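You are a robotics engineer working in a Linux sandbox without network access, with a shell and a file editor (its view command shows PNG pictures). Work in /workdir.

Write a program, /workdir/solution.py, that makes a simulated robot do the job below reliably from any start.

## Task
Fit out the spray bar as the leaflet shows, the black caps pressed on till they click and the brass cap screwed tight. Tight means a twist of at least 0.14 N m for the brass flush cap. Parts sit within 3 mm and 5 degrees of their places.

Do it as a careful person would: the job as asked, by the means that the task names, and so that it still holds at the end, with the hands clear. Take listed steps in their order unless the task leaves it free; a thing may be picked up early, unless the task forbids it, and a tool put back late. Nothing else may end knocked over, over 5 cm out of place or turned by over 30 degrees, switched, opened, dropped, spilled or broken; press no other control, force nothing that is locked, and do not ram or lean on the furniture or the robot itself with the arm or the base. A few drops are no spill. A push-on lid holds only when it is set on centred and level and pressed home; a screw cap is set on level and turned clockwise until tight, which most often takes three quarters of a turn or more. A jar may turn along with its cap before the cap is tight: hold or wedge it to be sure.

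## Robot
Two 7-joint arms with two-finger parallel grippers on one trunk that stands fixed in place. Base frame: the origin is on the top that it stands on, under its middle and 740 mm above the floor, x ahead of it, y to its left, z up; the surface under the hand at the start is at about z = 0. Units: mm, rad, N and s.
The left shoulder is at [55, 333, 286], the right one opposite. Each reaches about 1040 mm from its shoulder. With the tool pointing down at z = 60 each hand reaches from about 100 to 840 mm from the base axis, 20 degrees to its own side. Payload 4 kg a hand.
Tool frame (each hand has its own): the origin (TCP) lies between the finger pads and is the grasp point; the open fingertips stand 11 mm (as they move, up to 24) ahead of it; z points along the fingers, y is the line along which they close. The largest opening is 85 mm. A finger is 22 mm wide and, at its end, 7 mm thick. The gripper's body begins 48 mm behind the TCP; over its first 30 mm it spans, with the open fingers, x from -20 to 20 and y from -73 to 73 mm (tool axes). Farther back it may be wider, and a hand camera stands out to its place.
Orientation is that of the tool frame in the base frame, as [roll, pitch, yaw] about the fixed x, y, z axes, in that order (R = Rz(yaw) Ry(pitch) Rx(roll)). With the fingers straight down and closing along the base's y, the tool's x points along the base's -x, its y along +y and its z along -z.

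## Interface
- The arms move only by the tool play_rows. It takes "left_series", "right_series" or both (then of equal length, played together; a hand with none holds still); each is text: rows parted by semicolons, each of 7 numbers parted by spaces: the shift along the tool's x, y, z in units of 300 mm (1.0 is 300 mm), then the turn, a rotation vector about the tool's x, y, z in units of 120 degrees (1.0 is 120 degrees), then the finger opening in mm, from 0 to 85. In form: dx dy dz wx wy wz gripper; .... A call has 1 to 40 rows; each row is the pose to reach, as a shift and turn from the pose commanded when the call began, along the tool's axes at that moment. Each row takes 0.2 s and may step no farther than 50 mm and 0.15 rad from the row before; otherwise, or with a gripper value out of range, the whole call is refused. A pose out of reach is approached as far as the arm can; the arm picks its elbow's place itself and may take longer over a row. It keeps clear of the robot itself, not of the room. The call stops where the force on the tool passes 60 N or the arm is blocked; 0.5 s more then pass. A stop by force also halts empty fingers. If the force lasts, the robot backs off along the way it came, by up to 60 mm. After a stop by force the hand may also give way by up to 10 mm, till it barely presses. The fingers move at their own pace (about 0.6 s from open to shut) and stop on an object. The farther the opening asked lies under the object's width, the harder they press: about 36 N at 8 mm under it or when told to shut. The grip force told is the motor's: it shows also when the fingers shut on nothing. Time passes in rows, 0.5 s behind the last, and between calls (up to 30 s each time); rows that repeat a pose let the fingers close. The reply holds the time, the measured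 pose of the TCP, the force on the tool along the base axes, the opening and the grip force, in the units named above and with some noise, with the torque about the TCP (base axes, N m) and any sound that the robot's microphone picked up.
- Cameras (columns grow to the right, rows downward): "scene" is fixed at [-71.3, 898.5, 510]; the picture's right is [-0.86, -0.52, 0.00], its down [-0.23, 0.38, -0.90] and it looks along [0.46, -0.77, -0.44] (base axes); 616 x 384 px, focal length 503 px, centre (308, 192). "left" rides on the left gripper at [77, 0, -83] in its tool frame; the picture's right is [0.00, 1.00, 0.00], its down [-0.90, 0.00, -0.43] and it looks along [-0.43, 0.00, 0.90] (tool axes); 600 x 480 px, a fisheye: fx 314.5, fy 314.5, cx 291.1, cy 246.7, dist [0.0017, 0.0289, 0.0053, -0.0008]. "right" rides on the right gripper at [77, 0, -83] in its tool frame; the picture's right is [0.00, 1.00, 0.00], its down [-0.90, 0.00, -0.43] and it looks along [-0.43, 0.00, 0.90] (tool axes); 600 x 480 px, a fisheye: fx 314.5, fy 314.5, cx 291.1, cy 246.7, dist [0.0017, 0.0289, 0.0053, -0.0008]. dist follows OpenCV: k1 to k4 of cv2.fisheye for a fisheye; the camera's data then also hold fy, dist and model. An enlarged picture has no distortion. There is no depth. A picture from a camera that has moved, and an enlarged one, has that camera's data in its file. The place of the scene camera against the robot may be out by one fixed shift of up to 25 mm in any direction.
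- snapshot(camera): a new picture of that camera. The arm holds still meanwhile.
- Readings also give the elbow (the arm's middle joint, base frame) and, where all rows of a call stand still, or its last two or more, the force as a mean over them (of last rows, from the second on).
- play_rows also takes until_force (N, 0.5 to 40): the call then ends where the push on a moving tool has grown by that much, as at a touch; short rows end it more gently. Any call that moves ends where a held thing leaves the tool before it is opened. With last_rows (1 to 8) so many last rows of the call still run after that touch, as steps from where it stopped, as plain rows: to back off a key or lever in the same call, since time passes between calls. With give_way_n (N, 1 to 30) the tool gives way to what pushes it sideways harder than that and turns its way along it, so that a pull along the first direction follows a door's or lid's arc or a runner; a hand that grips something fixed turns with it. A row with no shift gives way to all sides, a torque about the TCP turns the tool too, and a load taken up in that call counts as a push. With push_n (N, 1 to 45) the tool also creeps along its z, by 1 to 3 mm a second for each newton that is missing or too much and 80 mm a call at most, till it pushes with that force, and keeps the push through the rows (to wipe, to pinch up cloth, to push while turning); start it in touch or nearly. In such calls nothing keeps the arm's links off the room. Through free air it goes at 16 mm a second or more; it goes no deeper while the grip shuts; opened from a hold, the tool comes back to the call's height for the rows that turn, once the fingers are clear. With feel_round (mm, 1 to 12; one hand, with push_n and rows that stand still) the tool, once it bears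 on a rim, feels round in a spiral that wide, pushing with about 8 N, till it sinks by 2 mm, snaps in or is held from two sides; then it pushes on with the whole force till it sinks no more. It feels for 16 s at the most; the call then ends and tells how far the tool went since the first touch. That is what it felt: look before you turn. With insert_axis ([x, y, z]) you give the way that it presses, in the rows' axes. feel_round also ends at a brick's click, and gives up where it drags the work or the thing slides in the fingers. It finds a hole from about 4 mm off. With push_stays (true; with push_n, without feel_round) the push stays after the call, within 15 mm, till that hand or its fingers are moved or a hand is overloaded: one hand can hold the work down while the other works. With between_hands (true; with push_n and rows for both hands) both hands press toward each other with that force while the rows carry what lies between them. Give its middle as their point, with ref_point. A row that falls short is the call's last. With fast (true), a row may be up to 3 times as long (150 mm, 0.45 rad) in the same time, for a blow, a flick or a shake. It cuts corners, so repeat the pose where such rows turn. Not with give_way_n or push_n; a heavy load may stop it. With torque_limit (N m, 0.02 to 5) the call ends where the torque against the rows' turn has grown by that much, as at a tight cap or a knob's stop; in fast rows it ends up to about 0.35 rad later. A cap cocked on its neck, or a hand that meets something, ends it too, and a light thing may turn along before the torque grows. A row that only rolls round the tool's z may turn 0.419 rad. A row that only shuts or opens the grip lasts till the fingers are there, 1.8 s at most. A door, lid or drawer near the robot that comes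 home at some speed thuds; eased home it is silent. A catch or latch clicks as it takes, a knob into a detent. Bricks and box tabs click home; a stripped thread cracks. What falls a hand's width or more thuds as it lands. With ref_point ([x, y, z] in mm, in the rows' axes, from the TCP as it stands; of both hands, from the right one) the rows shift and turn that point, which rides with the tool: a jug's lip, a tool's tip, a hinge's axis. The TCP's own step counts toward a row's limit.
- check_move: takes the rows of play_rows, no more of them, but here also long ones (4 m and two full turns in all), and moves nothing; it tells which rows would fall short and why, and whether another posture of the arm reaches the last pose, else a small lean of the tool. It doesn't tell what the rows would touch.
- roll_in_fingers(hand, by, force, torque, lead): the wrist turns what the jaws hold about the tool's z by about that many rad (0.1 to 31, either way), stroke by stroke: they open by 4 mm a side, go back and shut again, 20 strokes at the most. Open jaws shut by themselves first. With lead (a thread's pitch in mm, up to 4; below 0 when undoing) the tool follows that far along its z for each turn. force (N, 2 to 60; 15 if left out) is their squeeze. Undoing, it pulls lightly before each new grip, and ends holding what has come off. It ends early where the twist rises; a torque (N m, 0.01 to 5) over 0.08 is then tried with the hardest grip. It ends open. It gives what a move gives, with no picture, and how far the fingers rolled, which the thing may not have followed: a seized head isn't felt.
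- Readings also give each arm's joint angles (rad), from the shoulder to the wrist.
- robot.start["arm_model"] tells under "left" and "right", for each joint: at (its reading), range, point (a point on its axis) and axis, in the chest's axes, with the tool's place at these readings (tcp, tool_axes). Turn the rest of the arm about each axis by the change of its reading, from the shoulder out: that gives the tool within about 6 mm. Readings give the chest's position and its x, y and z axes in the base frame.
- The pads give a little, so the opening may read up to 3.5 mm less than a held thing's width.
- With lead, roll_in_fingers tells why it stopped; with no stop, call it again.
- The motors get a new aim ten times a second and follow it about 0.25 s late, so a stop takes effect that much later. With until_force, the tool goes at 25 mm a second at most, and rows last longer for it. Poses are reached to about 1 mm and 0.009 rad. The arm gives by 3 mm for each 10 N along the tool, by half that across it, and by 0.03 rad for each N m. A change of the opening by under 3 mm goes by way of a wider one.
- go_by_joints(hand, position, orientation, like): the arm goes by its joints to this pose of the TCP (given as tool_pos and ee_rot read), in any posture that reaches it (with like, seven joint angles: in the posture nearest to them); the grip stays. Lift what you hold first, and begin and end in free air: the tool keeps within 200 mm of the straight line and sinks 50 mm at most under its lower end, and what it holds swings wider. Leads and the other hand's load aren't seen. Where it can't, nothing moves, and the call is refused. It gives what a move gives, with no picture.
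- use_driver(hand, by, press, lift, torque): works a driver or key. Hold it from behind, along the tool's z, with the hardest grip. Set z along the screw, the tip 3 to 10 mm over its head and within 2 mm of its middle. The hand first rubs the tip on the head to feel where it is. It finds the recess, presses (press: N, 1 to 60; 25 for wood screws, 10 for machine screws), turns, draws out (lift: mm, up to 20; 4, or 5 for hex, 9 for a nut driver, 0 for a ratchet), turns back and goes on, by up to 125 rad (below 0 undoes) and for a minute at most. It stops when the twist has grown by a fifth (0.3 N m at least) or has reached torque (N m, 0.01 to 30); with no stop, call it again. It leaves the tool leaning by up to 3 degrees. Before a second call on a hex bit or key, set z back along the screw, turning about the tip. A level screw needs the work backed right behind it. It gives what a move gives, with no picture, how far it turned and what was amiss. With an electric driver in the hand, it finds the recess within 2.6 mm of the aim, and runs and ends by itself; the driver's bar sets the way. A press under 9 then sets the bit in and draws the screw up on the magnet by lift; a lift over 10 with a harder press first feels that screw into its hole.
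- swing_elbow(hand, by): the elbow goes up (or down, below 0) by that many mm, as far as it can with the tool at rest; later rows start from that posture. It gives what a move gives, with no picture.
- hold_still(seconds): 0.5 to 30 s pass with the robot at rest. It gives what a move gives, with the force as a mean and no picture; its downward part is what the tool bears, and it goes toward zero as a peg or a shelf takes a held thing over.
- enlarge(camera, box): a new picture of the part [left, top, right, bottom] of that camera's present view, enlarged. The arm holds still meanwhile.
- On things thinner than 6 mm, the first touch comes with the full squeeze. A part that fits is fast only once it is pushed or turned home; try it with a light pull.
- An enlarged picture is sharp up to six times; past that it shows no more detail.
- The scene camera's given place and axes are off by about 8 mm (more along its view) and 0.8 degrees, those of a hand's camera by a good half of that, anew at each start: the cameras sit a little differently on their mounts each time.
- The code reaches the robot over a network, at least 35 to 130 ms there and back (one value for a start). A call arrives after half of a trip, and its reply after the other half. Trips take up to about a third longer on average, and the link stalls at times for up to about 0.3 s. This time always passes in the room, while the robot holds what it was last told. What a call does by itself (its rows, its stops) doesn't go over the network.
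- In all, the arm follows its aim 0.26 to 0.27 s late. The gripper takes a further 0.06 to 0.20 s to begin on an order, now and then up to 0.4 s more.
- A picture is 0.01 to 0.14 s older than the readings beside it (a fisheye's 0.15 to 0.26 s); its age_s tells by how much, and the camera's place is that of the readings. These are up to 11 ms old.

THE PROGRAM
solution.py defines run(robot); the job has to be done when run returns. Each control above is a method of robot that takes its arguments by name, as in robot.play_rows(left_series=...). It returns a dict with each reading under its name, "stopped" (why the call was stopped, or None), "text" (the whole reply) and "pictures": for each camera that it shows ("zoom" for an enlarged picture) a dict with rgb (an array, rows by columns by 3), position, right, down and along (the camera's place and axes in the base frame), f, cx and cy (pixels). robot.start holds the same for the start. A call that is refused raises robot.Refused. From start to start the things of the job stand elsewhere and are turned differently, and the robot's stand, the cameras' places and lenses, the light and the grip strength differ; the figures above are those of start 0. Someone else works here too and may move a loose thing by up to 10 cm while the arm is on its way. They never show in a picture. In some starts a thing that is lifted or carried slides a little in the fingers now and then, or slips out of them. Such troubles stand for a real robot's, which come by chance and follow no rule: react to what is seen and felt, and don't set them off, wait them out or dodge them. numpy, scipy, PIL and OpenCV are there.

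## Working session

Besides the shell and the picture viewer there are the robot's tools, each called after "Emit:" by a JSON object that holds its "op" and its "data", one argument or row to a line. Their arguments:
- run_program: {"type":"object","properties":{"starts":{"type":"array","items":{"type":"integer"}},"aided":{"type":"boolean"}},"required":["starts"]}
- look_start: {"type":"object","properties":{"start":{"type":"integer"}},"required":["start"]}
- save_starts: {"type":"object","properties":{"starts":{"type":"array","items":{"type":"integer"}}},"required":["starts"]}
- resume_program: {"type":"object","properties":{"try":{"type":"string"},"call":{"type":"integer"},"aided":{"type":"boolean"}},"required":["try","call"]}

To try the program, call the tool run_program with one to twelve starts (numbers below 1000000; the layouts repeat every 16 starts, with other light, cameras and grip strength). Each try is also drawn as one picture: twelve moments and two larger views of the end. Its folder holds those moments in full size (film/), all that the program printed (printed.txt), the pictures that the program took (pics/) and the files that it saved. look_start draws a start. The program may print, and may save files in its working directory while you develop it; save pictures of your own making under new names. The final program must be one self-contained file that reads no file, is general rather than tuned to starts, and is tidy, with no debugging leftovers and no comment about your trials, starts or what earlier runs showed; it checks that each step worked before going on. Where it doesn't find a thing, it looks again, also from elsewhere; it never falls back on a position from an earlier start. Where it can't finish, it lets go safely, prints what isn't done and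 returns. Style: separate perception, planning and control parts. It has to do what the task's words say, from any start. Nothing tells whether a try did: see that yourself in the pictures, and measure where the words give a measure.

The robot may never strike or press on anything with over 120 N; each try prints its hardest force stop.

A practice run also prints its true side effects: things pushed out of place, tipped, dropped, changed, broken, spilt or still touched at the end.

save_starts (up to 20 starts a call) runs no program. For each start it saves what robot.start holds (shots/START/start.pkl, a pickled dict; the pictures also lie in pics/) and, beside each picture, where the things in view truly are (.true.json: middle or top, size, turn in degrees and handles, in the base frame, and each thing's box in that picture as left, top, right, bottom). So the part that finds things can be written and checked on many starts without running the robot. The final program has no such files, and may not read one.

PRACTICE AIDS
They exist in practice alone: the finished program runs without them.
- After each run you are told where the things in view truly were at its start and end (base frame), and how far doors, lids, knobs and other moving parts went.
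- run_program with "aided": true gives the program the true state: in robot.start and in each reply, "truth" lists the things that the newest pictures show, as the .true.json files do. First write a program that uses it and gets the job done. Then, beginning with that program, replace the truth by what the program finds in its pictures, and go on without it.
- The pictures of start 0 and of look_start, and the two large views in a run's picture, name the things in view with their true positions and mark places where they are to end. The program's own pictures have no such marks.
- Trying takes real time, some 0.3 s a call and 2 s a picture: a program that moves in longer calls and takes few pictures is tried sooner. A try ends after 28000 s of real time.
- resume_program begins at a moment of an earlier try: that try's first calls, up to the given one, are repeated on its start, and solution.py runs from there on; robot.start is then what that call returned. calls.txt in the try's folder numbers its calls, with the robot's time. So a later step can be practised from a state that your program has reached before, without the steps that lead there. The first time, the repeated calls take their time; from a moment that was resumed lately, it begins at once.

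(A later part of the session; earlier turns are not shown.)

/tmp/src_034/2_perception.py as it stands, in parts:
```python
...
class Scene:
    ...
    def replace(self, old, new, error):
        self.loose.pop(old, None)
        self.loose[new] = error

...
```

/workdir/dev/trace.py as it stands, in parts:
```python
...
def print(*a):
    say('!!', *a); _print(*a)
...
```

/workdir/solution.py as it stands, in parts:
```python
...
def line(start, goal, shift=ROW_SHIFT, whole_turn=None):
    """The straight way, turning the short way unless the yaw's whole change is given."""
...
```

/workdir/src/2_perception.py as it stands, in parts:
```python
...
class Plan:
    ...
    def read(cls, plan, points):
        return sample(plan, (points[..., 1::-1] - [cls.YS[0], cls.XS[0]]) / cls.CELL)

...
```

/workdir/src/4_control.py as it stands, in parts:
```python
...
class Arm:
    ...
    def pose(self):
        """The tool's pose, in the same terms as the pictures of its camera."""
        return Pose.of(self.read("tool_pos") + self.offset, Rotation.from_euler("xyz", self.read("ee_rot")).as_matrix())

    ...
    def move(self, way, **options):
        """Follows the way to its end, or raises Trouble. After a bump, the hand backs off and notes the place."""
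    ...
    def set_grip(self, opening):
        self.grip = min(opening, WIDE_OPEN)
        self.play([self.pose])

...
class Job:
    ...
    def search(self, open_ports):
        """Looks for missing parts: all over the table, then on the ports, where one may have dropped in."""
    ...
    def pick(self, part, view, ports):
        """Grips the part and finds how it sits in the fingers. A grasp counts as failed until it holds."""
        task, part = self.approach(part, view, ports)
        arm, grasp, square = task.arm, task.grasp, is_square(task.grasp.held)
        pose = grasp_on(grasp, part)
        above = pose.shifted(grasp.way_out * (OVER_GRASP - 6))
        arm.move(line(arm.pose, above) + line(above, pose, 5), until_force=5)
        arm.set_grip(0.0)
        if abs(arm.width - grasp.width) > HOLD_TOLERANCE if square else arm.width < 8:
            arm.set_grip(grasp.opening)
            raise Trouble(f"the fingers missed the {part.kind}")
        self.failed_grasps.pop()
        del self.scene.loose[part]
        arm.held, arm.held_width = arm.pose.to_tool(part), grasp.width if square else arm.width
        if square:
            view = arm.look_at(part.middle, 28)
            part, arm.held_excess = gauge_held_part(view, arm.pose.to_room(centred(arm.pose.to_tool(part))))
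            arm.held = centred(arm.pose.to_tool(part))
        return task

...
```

```bash
cd /workdir; for r in 3014 3030 3025 3035; do echo == $r; grep -n -B14 -A14 "not under the hand" runs/036_start$r/log.txt | grep -v " play " | cut -c1-230; done; echo; grep -n -B12 -A14 "fingers missed" runs/036_start3020/log.txt | cut -c1-200
```

```text
== 3014
79-  LETGO left strainer 1 foot-port [-0.3 -0.5 43.6] F [0.  0.4 1.7] yaw 90 lean 0
82-78     enlarge {'camera': 'left', 'box': [231, 190, 344, 303]}
83-      fit_on_port Fit(part=strainer[315.4  98.1  43.9][-0. -0.  1.], quality=0.8117807507514954) 0.1s
84-> examine (strainer[235.5 100.1   0. ][0. 0. 1.], 'left')
86-81     snapshot {'camera': 'left'}
87-82     enlarge {'camera': 'left', 'box': [230, 58, 343, 172]}
88-      locate Fit(part=strainer[236.2  99.9   0. ][-0. -0.  1.], quality=0.9456934332847595) 0.5s
89-< plan ('left', Grasp(hand='left', pose=[236.2  99.9  44.1][90.  0.  0.], held=strainer[ 0.   0.  44.1][ 0.  0. -1.], width=19.5, opening=33.5, way_out=array([0., 0., 1.])), Placing(pose=[315.5 144.1  88.4][450.   0.   0.], por
91-85     enlarge {'camera': 'left', 'box': [225, 196, 347, 317]}
92-      locate Fit(part=strainer[250.4 115.1   0. ][ 0. -0.  1.], quality=0.0) 0.5s
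93:!! Trying again: the strainer is not under the hand
97-89     snapshot {'camera': 'left'}
98-90   t=113.2 swin l 1 {'by': 200} [235.  100.8 230.1] [90.1  0.1  0.3] F [-0.1, -0.5, -0.7] T [0.05, 0.0, -0.04] w 39.1 0.1 q [ 0.2  0.1 -0.8  2.1  0.1  1.   0.6] {'left hand out of reach, approached as far as the arm can': 'ro
99-> examine (strainer[248.9 167.9   0. ][0. 0. 1.], 'left')
101-93     snapshot {'camera': 'left'}
102-94     enlarge {'camera': 'left', 'box': [233, 58, 346, 171]}
103-      locate Fit(part=strainer[248.8 167.3   0. ][-0. -0.  1.], quality=0.931034505367279) 0.4s
104-< plan ('left', Grasp(hand='left', pose=[247.5 163.7  45.8][ 70. -10.   0.], held=strainer[ 4.3  0.  45.8][-0.17  0.   -0.98], width=19.5, opening=33.5, way_out=array([0., 0., 1.])), Placing(pose=[315.5 140.3  90.1][450. -10. 
106-97     enlarge {'camera': 'left', 'box': [226, 181, 349, 304]}
107-      locate Fit(part=strainer[249.  167.4  -0. ][-0.  0.  1.], quality=0.9299351572990417) 0.4s
== 3030
82-  LETGO left strainer 1 foot-port [-0.1 -0.7 46.7] F [-0.7  0.6 -0.2] yaw 90 lean 0
85-83     enlarge {'camera': 'left', 'box': [236, 188, 344, 296]}
86-      fit_on_port Fit(part=strainer[315.6  99.3  43.8][ 0. -0.  1.], quality=0.7991877794265747) 0.1s
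87-> examine (strainer[236.6 101.3   0. ][0. 0. 1.], 'left')
89-86     snapshot {'camera': 'left'}
90-87     enlarge {'camera': 'left', 'box': [231, 58, 342, 169]}
91-      locate Fit(part=strainer[236.6 101.6  -0. ][-0.  0.  1.], quality=0.9525538682937622) 0.5s
92-< plan ('left', Grasp(hand='left', pose=[236.6 101.6  44.1][90.  0.  0.], held=strainer[ 0.   0.  44.1][ 0.  0. -1.], width=19.5, opening=33.5, way_out=array([0., 0., 1.])), Placing(pose=[315.6 145.3  88.4][450.   0.   0.], por
94-90     enlarge {'camera': 'left', 'box': [231, 209, 348, 327]}
95-      locate Fit(part=strainer[221.6 114.7   0. ][-0.  0.  1.], quality=0.0) 0.6s
96:!! Trying again: the strainer is not under the hand
100-94     snapshot {'camera': 'left'}
101-> examine (strainer[195.5  22.2   0. ][0. 0. 1.], 'left')
103-97     snapshot {'camera': 'left'}
104-98     enlarge {'camera': 'left', 'box': [232, 58, 343, 169]}
105-      locate Fit(part=strainer[195.2  22.2  -0. ][0. 0. 1.], quality=0.9492512941360474) 0.5s
106-< plan ('left', Grasp(hand='left', pose=[195.2  22.2  44.1][120.   0.   0.], held=strainer[ 0.   0.  44.1][ 0.  0. -1.], width=19.5, opening=33.5, way_out=array([0., 0., 1.])), Placing(pose=[315.4   7.3  88.4][450.   0.   0.],
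108-101     enlarge {'camera': 'left', 'box': [232, 201, 349, 318]}
109-      locate Fit(part=strainer[195.1  22.4  -0. ][-0.  0.  1.], quality=0.9223982691764832) 0.6s
== 3025
358-290     enlarge {'camera': 'left', 'box': [237, 194, 352, 309]}
359-      fit_on_port Fit(part=blue tip[265.  149.6  66.7][ 0.04 -0.    1.  ], quality=0.7708442211151123) 0.1s
360-> examine (red tip[ 314.5 -262.6    0. ][0. 0. 1.], 'right')
364-296     snapshot {'camera': 'right'}
365-297     enlarge {'camera': 'right', 'box': [235, 54, 348, 167]}
366-      locate Fit(part=red tip[ 313.2 -265.5   -0. ][-0.  0.  1.], quality=0.9153206944465637) 0.3s
367-< plan ('right', Grasp(hand='right', pose=[ 313.2 -262.    36.5][-90. -10.   0.], held=red tip[ 2.9  0.  36.5][-0.17  0.   -0.98], width=12.7, opening=26.7, way_out=array([0., 0., 1.])), Placing(pose=[265.5 191.4 103.5][465. -
369-300     enlarge {'camera': 'right', 'box': [229, 179, 359, 308]}
370-      locate Fit(part=red tip[ 298.3 -283.8    0. ][-0. -0.  1.], quality=0.0) 0.5s
371:!! Trying again: the red tip is not under the hand
375-304     snapshot {'camera': 'right'}
376-> examine (red tip[ 293.1 -171.8    0. ][0. 0. 1.], 'right')
378-307     snapshot {'camera': 'right'}
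379-308     enlarge {'camera': 'right', 'box': [237, 49, 350, 163]}
380-      locate Fit(part=red tip[ 296.  -183.5   11.9][-0.18  0.95 -0.26], quality=0.9965142607688904) 0.5s
381-< plan ('right', Grasp(hand='right', pose=[ 292.6 -166.1   27.5][281. -10.   0.], held=red tip[-14.7   0.   18.5][1.   0.   0.08], width=19.5, opening=33.5, way_out=array([0., 0., 1.])), Placing(pose=[ 302.7 -175.3   27.4][240
383-311     enlarge {'camera': 'right', 'box': [228, 186, 360, 318]}
384-      locate Fit(part=red tip[ 296.7 -183.    11.9][-0.18  0.95 -0.26], quality=0.9930486083030701) 0.7s
== 3035
230-187     enlarge {'camera': 'left', 'box': [225, 179, 349, 302]}
231-      fit_on_port Fit(part=blue tip[264.7   6.7  66.8][0.01 0.   1.  ], quality=0.9291954040527344) 0.1s
232-188   t=236.2 swin l 1 {'by': 200} [263.8  14.7 150.9] [-90.  -10.   -0.1] F [-0.6, 0.4, 0.3] T [-0.01, -0.04, -0.02] w 21.7 0.0 q [ 1.3  0.3  0.5  2.1 -0.5  0.7 -2. ] {'left hand out of reach, approached as far as the arm can
233-> examine (red tip[ 236.8 -215.4    0. ][0. 0. 1.], 'right')
237-194     snapshot {'camera': 'right'}
238-195     enlarge {'camera': 'right', 'box': [240, 59, 356, 175]}
239-      locate Fit(part=red tip[ 235.6 -215.4   -0. ][-0. -0.  1.], quality=0.9461061954498291) 0.3s
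240-< plan ('right', Grasp(hand='right', pose=[ 238.3 -213.2   36.5][220. -10.   0.], held=red tip[ 2.9  0.  36.5][-0.17  0.   -0.98], width=12.7, opening=26.7, way_out=array([0., 0., 1.])), Placing(pose=[264.5 -34.8 103.5][270. -
242-198     enlarge {'camera': 'right', 'box': [240, 194, 369, 323]}
243-      locate Fit(part=red tip[ 236.4 -243.7   -0. ][ 0. -0.  1.], quality=0.0) 0.7s
244:!! Trying again: the red tip is not under the hand
248-202     snapshot {'camera': 'right'}
249-> examine (red tip[ 160.  -174.8    0. ][0. 0. 1.], 'right')
251-205     snapshot {'camera': 'right'}
252-206     enlarge {'camera': 'right', 'box': [239, 64, 355, 179]}
253-      locate Fit(part=red tip[ 159.6 -174.2    0. ][ 0. -0.  1.], quality=0.9833430051803589) 0.4s
255-209   t=274.3 go_b r 1  [ 370.2 -443.1  380.3] [-90.    0.1  -0.2] F [-0.7, -0.7, 0.6] T [-0.01, 0.02, 0.01] w 49.8 0.0 q [-0.3  0.   0.   1.6 -0.   1.5  1.9] 
256-< plan ('left', Grasp(hand='left', pose=[ 159.6 -174.2   35.3][450.   0.   0.], held=red tip[ 0.   0.  35.3][ 0.  0. -1.], width=12.7, opening=26.7, way_out=array([0., 0., 1.])), Placing(pose=[264.7 -39.3 102.3][450.   0.   0.
258-212     enlarge {'camera': 'left', 'box': [210, 191, 343, 325]}

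289-> examine (red tip[ 717.4 -247.7    0. ][0. 0. 1.], 'right')
290-235   t=308.1 play r 10  [ 648.2 -267.8  154.9] [-164.9    0.     0.2] F [-0.3, 0.0, 0.5] T [-0.01, 0.02, -0.02] w 49.5 0.0 q [ 0.2  0.8  0.2  1.2 -0.1  1.2  0.2] 
291-236     snapshot {'camera': 'right'}
292-237     enlarge {'camera': 'right', 'box': [226, 51, 341, 166]}
293-      locate Fit(part=red tip[ 717.9 -247.6    0. ][-0. -0.  1.], quality=0.9491477608680725) 0.4s
294-< plan ('right', Grasp(hand='right', pose=[ 717.9 -247.6   35.3][-165.    0.    0.], held=red tip[ 0.   0.  35.3][ 0.  0. -1.], width=12.7, opening=26.7, way_out=array([0., 0., 1.])), Placing(pose
295-239   t=312.6 play r 4  [ 721.8 -249.    71.3] [-165.     0.1    0. ] F [-0.4, 0.1, 1.0] T [-0.01, -0.01, 0.02] w 26.8 0.1 q [ 0.2  1.1  0.1  0.8 -0.1  1.2  0.2] 
296-240     enlarge {'camera': 'right', 'box': [216, 205, 344, 333]}
297-      locate Fit(part=red tip[ 718.3 -247.8   -0. ][ 0. -0.  1.], quality=0.9679571390151978) 0.5s
298-241   t=315.6 play r 8 {'until_force': 5} [ 718.5 -248.1   30.8] [-165.     0.1    0. ] F [0.3, -0.5, -0.1] T [0.03, -0.02, 0.02] w 26.8 0.1 q [ 0.2  1.1  0.1  0.9 -0.1  1.1  0.2] 
299-242   t=316.6 play r 1  [ 718.5 -248.1   30.9] [-165.     0.1    0. ] F [-0.3, 0.6, 0.8] T [0.01, -0.03, -0.03] w 19.2 41.3 q [ 0.2  1.1  0.1  0.9 -0.1  1.1  0.2] 
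300-243   t=317.9 play r 1  [ 718.3 -248.    30. ] [-165.     0.1    0. ] F [0.3, 0.5, -0.3] T [0.02, -0.01, -0.02] w 26.9 0.1 q [ 0.2  1.1  0.1  0.9 -0.1  1.1  0.2] 
301:!! Trying again: the fingers missed the red tip
302-244   t=318.9 play r 1  [ 718.4 -248.    30.1] [-165.     0.1    0. ] F [0.0, 0.2, -1.3] T [0.02, 0.0, 0.01] w 32.8 0.0 q [ 0.2  1.1  0.1  0.9 -0.1  1.1  0.2] 
303-245   t=320.5 play r 5  [ 719.  -248.5  153.4] [-165.     0.1    0. ] F [0.1, 0.3, -1.5] T [-0.01, 0.02, -0.01] w 32.8 0.1 q [ 0.2  1.   0.1  0.7 -0.1  1.4  0.2] 
304-246   t=322.0 play r 4  [ 719.9 -249.2  228.4] [-165.     0.1    0. ] F [0.9, 0.6, -0.4] T [0.02, -0.03, -0.02] w 32.8 0.0 q [ 0.2  1.   0.1  0.5 -0.1  1.6  0.2] 
305-247     snapshot {'camera': 'right'}
306-> examine (blue tip[ 593.1 -522.1    0. ][0. 0. 1.], 'right')
307-249   t=325.5 play r 9  [ 527.  -541.1  154.9] [-164.9   -0.1   -0.1] F [-0.1, -0.5, -0.3] T [0.0, -0.02, 0.01] w 50.8 0.0 q [-0.3  0.6  0.2  1.5 -0.1  1.   0.8] 
308-250     snapshot {'camera': 'right'}
309-251     enlarge {'camera': 'right', 'box': [227, 55, 342, 170]}
310-      locate Fit(part=blue tip[ 594.1 -522.6   -0. ][-0. -0.  1.], quality=0.9861876964569092) 0.3s
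311-< plan ('right', Grasp(hand='right', pose=[ 594.1 -522.6   35.3][-165.    0.    0.], held=blue tip[ 0.   0.  35.3][ 0.  0. -1.], width=12.7, opening=26.7, way_out=array([0., 0., 1.])), Placing(pos
312-253   t=329.6 play r 4  [ 593.8 -521.9   68.5] [-164.9   -0.2   -0.1] F [0.0, -0.4, 0.5] T [0.0, -0.02, 0.0] w 26.9 0.1 q [-0.3  0.8  0.1  1.4 -0.1  0.9  0.7] 
313-254     enlarge {'camera': 'right', 'box': [219, 201, 351, 333]}
314-      locate Fit(part=blue tip[ 594.6 -522.8   -0. ][0. 0. 1.], quality=0.9149938225746155) 0.5s
315-255   t=332.5 play r 8 {'until_force': 5} [ 594.7 -524.    35. ] [-164.9   -0.2   -0.1] F [-0.1, 0.1, -1.0] T [-0.01, -0.01, 0.01] w 26.9 0.1 q [-0.3  0.9  0.2  1.4 -0.2  0.9  0.7] 
```

```bash
cd /workdir; cat > dev/t50.py <<'EOF'
import re,glob,numpy as np
rows=[]
for f in sorted(glob.glob('/workdir/runs/03[2356]_*/log.txt')):
    L=open(f).read().split('\n')
    goal=None
    for i,l in enumerate(L):
        m=re.match(r"< plan \('\w+', Grasp\(hand='\w+', pose=\[([^\]]*)\]",l)
        if m: goal=np.array(m.group(1).split(),float); continue
        m=re.search(r"play \w \d+ \{'until_force': 5\} \[([^\]]*)\]",l)
        if m and goal is not None:
            p=np.array(m.group(1).split(),float)
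            rows.append((p[2]-goal[2],np.linalg.norm((p-goal)[:2]),f.split('/')[-2],i,goal)); goal=None
dz=np.array([r[0] for r in rows]); print(len(dz),dz.mean(),dz.std(),np.percentile(np.abs(dz),[50,90,99]))
for r in sorted(rows,key=lambda r:-abs(r[0]))[:10]: print(np.round(r[0],1),np.round(r[1],1),*r[2:])
EOF
python3 dev/t50.py
```

```text
645 0.05953488372093075 1.076423780748024 [0.6   1.76  3.056]
-4.7 2.0 036_start3034 397 [311.1 173.1  30. ]
-4.5 0.8 036_start3020 297 [ 717.9 -247.6   35.3]
-4.2 2.5 035_start2004 250 [414.1 142.7  35.3]
3.4 3.8 033_start1031 351 [ 317.2 -400.6   36.5]
-3.4 2.8 036_start3020 60 [189.7 -36.4  44.1]
3.3 3.8 032_start1022 399 [347.6  27.6  30. ]
-3.1 3.2 036_start3020 465 [ 400.8 -492.8   30. ]
3.0 3.2 032_start1020 452 [ -22.8 -152.8   32.3]
3.0 1.0 036_start3034 219 [308.1  12.6  35.3]
-2.9 1.9 036_start3009 530 [ 122.3 -220.4   29.6]
```

```bash
cd /workdir; sed -n 391,402p runs/036_start3034/log.txt | cut -c1-230; echo; sed -n 244,255p runs/035_start2004/log.txt | cut -c1-230; echo; sed -n 345,356p runs/033_start1031/log.txt | cut -c1-230; echo;  sed -n 393,404p runs/032_start1022/log.txt | cut -c1-230
```

```text
312     snapshot {'camera': 'left'}
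313     enlarge {'camera': 'left', 'box': [231, 168, 337, 274]}
      locate Fit(part=black cap[311.1 173.1   0. ][-0.  0.  1.], quality=0.8293797373771667) 0.4s
< plan ('left', Grasp(hand='left', pose=[311.1 173.1  30. ][90.  0.  0.], held=black cap[ 0.  0. 30.][ 0.  0. -1.], width=30, opening=44, way_out=array([0., 0., 1.])), Placing(pose=[215.4 107.4  85.3][450.   0.   0.], port=3)) 0.2
315   t=414.0 play l 4  [311.9 171.8  65.8] [90.1  0.   0.1] F [0.1, 0.5, -0.1] T [-0.02, 0.03, 0.01] w 43.7 0.1 q [ 0.4  0.5 -0.3  2.3  0.3  0.4  0.7] 
316     enlarge {'camera': 'left', 'box': [220, 203, 353, 337]}
      locate Fit(part=black cap[311.2 173.4   0. ][-0.  0.  1.], quality=0.8392200469970703) 0.4s
317   t=416.9 play l 8 {'until_force': 5} [309.4 172.1  25.3] [90.1 -0.1  0.1] F [0.3, -0.8, 0.0] T [0.01, 0.0, 0.0] w 43.7 0.0 q [ 0.4  0.6 -0.2  2.3  0.4  0.2  0.6] 
318   t=418.4 play l 1  [309.5 172.   25.4] [90.1  0.   0.1] F [0.3, -0.1, 0.2] T [0.01, 0.02, 0.03] w 29.5 31.3 q [ 0.4  0.6 -0.2  2.3  0.4  0.2  0.6] 
319     enlarge {'camera': 'left', 'box': [203, 248, 352, 397]}
      fit_held_part q 0.94 shift [0.07 0.09 0.43] tilt [-0.  0.  0.] 0.1s
      gauge_held_part excess 0.5 0.1s

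204     snapshot {'camera': 'left'}
205     enlarge {'camera': 'left', 'box': [230, 52, 341, 163]}
      locate Fit(part=yellow tip[414.1 142.7   0. ][-0.  0.  1.], quality=0.9692316055297852) 0.7s
< plan ('left', Grasp(hand='left', pose=[414.1 142.7  35.3][435.   0.   0.], held=yellow tip[ 0.   0.  35.3][ 0.  0. -1.], width=12.7, opening=26.7, way_out=array([0., 0., 1.])), Placing(pose=[264.4  52.9 102.3][450.   0.   0.], p
207   t=252.0 play l 4  [415.2 138.4  71.7] [75.2 -0.4 -0.3] F [-0.2, -0.2, -0.7] T [-0.02, 0.04, 0.02] w 26.8 0.1 q [ 0.6  0.6  0.1  2.  -0.1  0.6  1.4] 
208     enlarge {'camera': 'left', 'box': [232, 207, 353, 328]}
      locate Fit(part=yellow tip[414.6 143.2   0. ][-0.  0.  1.], quality=0.9002176523208618) 0.5s
209   t=254.8 play l 8 {'until_force': 5} [415.6 144.7  31.1] [74.7  0.2  0.1] F [-0.7, 0.2, 0.1] T [-0.04, -0.01, 0.0] w 26.8 0.0 q [ 0.5  0.7  0.1  2.  -0.1  0.5  1.5] 
210   t=256.0 play l 1  [415.5 144.7  31. ] [74.7  0.2  0.1] F [0.5, -0.5, -1.2] T [-0.02, 0.02, -0.01] w 19.3 33.4 q [ 0.5  0.7  0.1  2.  -0.1  0.5  1.5] 
211   t=257.5 play l 1  [415.5 144.7  31. ] [74.7  0.2  0.1] F [0.0, -0.2, -0.1] T [0.01, 0.0, 0.02] w 26.9 0.0 q [ 0.5  0.7  0.1  2.  -0.1  0.5  1.5] 
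!! Trying again: the fingers missed the yellow tip
212   t=258.5 play l 1  [415.5 144.7  31. ] [74.7  0.2  0.1] F [1.1, -0.3, -0.1] T [0.02, 0.01, -0.01] w 33.2 0.1 q [ 0.5  0.7  0.1  2.  -0.1  0.5  1.5] 

277     snapshot {'camera': 'right'}
278     enlarge {'camera': 'right', 'box': [227, 62, 339, 175]}
      locate Fit(part=red tip[ 317.2 -397.    -0. ][-0.  0.  1.], quality=0.934902548789978) 0.4s
< plan ('right', Grasp(hand='right', pose=[ 317.2 -400.6   36.5][ 90. -10.   0.], held=red tip[ 2.9  0.  36.5][-0.17  0.   -0.98], width=12.7, opening=26.7, way_out=array([0., 0., 1.])), Placing(pose=[266.4 242.  103.5][465. -10. 
280   t=389.2 play r 4  [ 313.9 -404.1   69.1] [ 90.3 -10.   -0.2] F [-0.4, -0.5, 0.2] T [-0.01, 0.0, -0.01] w 26.3 0.1 q [-0.3  0.4  0.3  2.4 -0.6  0.5 -0.5] 
281     enlarge {'camera': 'right', 'box': [222, 206, 348, 332]}
      locate Fit(part=red tip[ 317.2 -397.1   -0. ][-0. -0.  1.], quality=0.9343143701553345) 0.8s
282   t=392.4 play r 8 {'until_force': 5} [ 318.7 -397.1   39.9] [90.2 -9.6  0.1] F [-0.2, 0.2, 0.1] T [-0.08, 0.03, 0.02] w 26.3 0.1 q [-0.3  0.5  0.2  2.4 -0.7  0.4 -0.5] 
283   t=393.6 play r 1  [ 318.7 -397.4   40. ] [90.2 -9.6  0.2] F [-0.3, 0.2, 0.0] T [-0.04, -0.02, 0.02] w 13.0 44.7 q [-0.3  0.5  0.2  2.4 -0.7  0.4 -0.5] 
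284     enlarge {'camera': 'right', 'box': [229, 235, 361, 366]}
      fit_held_part q 0.95 shift [-0.75  0.03  1.55] tilt [-0.01 -0.01  0.  ] 0.2s
      gauge_held_part excess 2.0 0.2s

313     snapshot {'camera': 'right'}
314     enlarge {'camera': 'right', 'box': [236, 171, 346, 280]}
      locate Fit(part=black cap[347.6  27.6   0. ][ 0. -0.  1.], quality=0.8567660450935364) 0.7s
< plan ('right', Grasp(hand='right', pose=[347.6  27.6  30. ][-91.   0.   0.], held=black cap[ 0.  0. 30.][ 0.  0. -1.], width=30, opening=44, way_out=array([0., 0., 1.])), Placing(pose=[214.   48.9  85.3][270.   0.   0.], port=1)
316   t=435.7 play r 3  [344.4  26.6  65.3] [-91.5   0.1  -0.2] F [-0.1, -0.6, -0.4] T [0.01, 0.03, -0.04] w 44.4 0.1 q [ 1.   0.7  0.1  1.8 -0.1  0.7  0.8] 
317     enlarge {'camera': 'right', 'box': [240, 193, 375, 327]}
      locate Fit(part=black cap[347.1  27.2  -0. ][-0. -0.  1.], quality=0.8430235981941223) 0.6s
318   t=438.7 play r 8 {'until_force': 5} [350.6  25.3  33.3] [-91.5   0.1  -0.2] F [-0.3, -0.5, 1.0] T [0.04, 0.01, 0.01] w 44.4 0.0 q [ 1.   0.7  0.1  1.8 -0.2  0.6  0.8] 
319   t=440.4 play r 1  [350.8  25.5  33.6] [-91.4  -0.1   0.2] F [-0.1, -1.1, 0.2] T [0.02, -0.01, 0.03] w 30.1 36.0 q [ 1.   0.7  0.1  1.8 -0.2  0.6  0.8] 
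320     enlarge {'camera': 'right', 'box': [220, 225, 364, 369]}
      fit_held_part q 0.88 shift [-0.65 -0.21 -0.07] tilt [-0.  0.  0.] 0.1s
      gauge_held_part excess -0.1 0.1s
```

```bash
cd /workdir; python3 - <<'EOF'
p='src/4_control.py'
s=open(p).read()
old="""        arm.move(line(arm.pose, above) + line(above, pose, 5), until_force=5)
        arm.set_grip(0.0)
"""
new="""        arm.move(line(arm.pose, above) + line(above, pose, 5), until_force=5)
        if np.linalg.norm(arm.pose.position - pose.position) > 2.5:
            arm.move(line(arm.pose, pose, 5), until_force=5)
        arm.set_grip(0.0)
"""
assert s.count(old)==1
open(p,'w').write(s.replace(old,new))
EOF
dev/build.sh; md5sum solution.py; wc -l solution.py; awk 'length>120' solution.py | wc -l
python3 -m pyflakes solution.py 2>&1 | head
python3 - <<'EOF'
import ast,re,collections
s=open('/workdir/solution.py').read()
t=ast.parse(s)
words=collections.Counter(re.findall(r'[A-Za-z_]\w*',s))
defs=[]
for n in ast.walk(t):
    if isinstance(n,(ast.FunctionDef,ast.ClassDef)): defs.append(n.name)
for n in t.body:
    if isinstance(n,ast.Assign):
        for x in ast.walk(n.targets[0]):
            if isinstance(x,ast.Name): defs.append(x.id)
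    if isinstance(n,(ast.Import,ast.ImportFrom)):
        defs+= [(a.asname or a.name) for a in n.names]
print('unused:',[d for d in defs if words[d]<2 and not d.startswith('__')])
print([l for l in s.split('\n') if re.search(r'open\(|pickle|json|truth|\bTODO|debug|trial|earlier run|start \d|imwrite|imread|np\.load|np\.save',l)])
EOF
grep -n "^ *#" solution.py | cut -c1-150; sed -n 1,40p solution.py
```

```text
c63cd3dc76266561b5b89b9dceb994d7  solution.py
2558 solution.py
0
python3.13: No module named pyflakes
unused: []
[]
18:# ======================================================================================
19:# Geometry: the parts, the bar, the things around it and the hand
20:# ======================================================================================
125:# The leaflet's steps: which part goes on which port, counted from the inlet.
135:# Heights of a part's foot over the table: where it clears what it goes on to, where the close fit
136:# begins, where it can no longer fall off, when it has been set on, and when pressed or screwed home.
251:# The hand camera's place and axes (right, down, along) in the tool frame, as drawn.
278:# ======================================================================================
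279:# Perception: cameras, colours, the bar, the things around it and the parts
280:# ======================================================================================
286:# How much a pixel looks like a thing, from log red/green (a), log green/blue (b) and log
287:# brightness (l), each taken against the table's.
441:                # Straight edges bend in a fisheye, so the body is drawn as many small cells.
473:# ---- The bar, the racks and the leaflet, found in plan views ----
549:    # The brass inlet can pass for a port; the feet tell where the row most likely begins.
632:# ---- Calibrating a hand camera on the bar's ports ----
722:# ---- Spotting parts in wide pictures ----
750:    # A black cap is the core of a dark patch that, with its hole filled, is as thick as a cap and no larger.
772:# ---- Fitting a part's shape to close pictures ----
1058:# ---- What is known about the table ----
1060:# The likely error of a part's place after a close look.
1198:# ======================================================================================
1199:# Planning: reach, clear ways, holds on a part and poses to look from
1200:# ======================================================================================
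1258:# ---- Reach ----
1317:# ---- Clearance ----
1373:# ---- Ways ----
1479:# ---- Holding a part and putting it down ----
1775:# ---- Poses to look from ----
1823:# ======================================================================================
1824:# Control: the arms and the job
1825:# ======================================================================================
2049:    # ---- Getting about ----
2143:    # ---- Looking ----
2193:        # From straight above, a black cap's glossy sides mirror the table.
2224:    # ---- One step of the leaflet ----
2489:    # ---- The brass cap ----
"""Fits out the spray bar: strainers, nozzle tips, black quick caps and the brass flush cap.

The file has four parts: the geometry of the things, perception, planning and control.
Lengths are in mm and angles in rad, in the base frame unless a name says otherwise.
"""
import heapq
from collections import namedtuple
from functools import cached_property, lru_cache, partial
from itertools import islice, product

import cv2
import numpy as np
from scipy.ndimage import binary_fill_holes
from scipy.optimize import least_squares
from scipy.spatial import ConvexHull
from scipy.spatial.transform import Rotation

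# ======================================================================================
# Geometry: the parts, the bar, the things around it and the hand
# ======================================================================================

UP = np.array([0.0, 0.0, 1.0])
SIDE = {"left": 1.0, "right": -1.0}


def unit(v):
    return v / (np.linalg.norm(v, axis=-1, keepdims=True) + 1e-12)


def wrap(angle):
    return (angle + np.pi) % (2 * np.pi) - np.pi


def turn(vector):
    return Rotation.from_rotvec(vector).as_matrix()


def about_z(angle):
    c, s = np.cos(angle), np.sin(angle)
    return np.array([[c, -s, 0], [s, c, 0], [0, 0, 1]])
```

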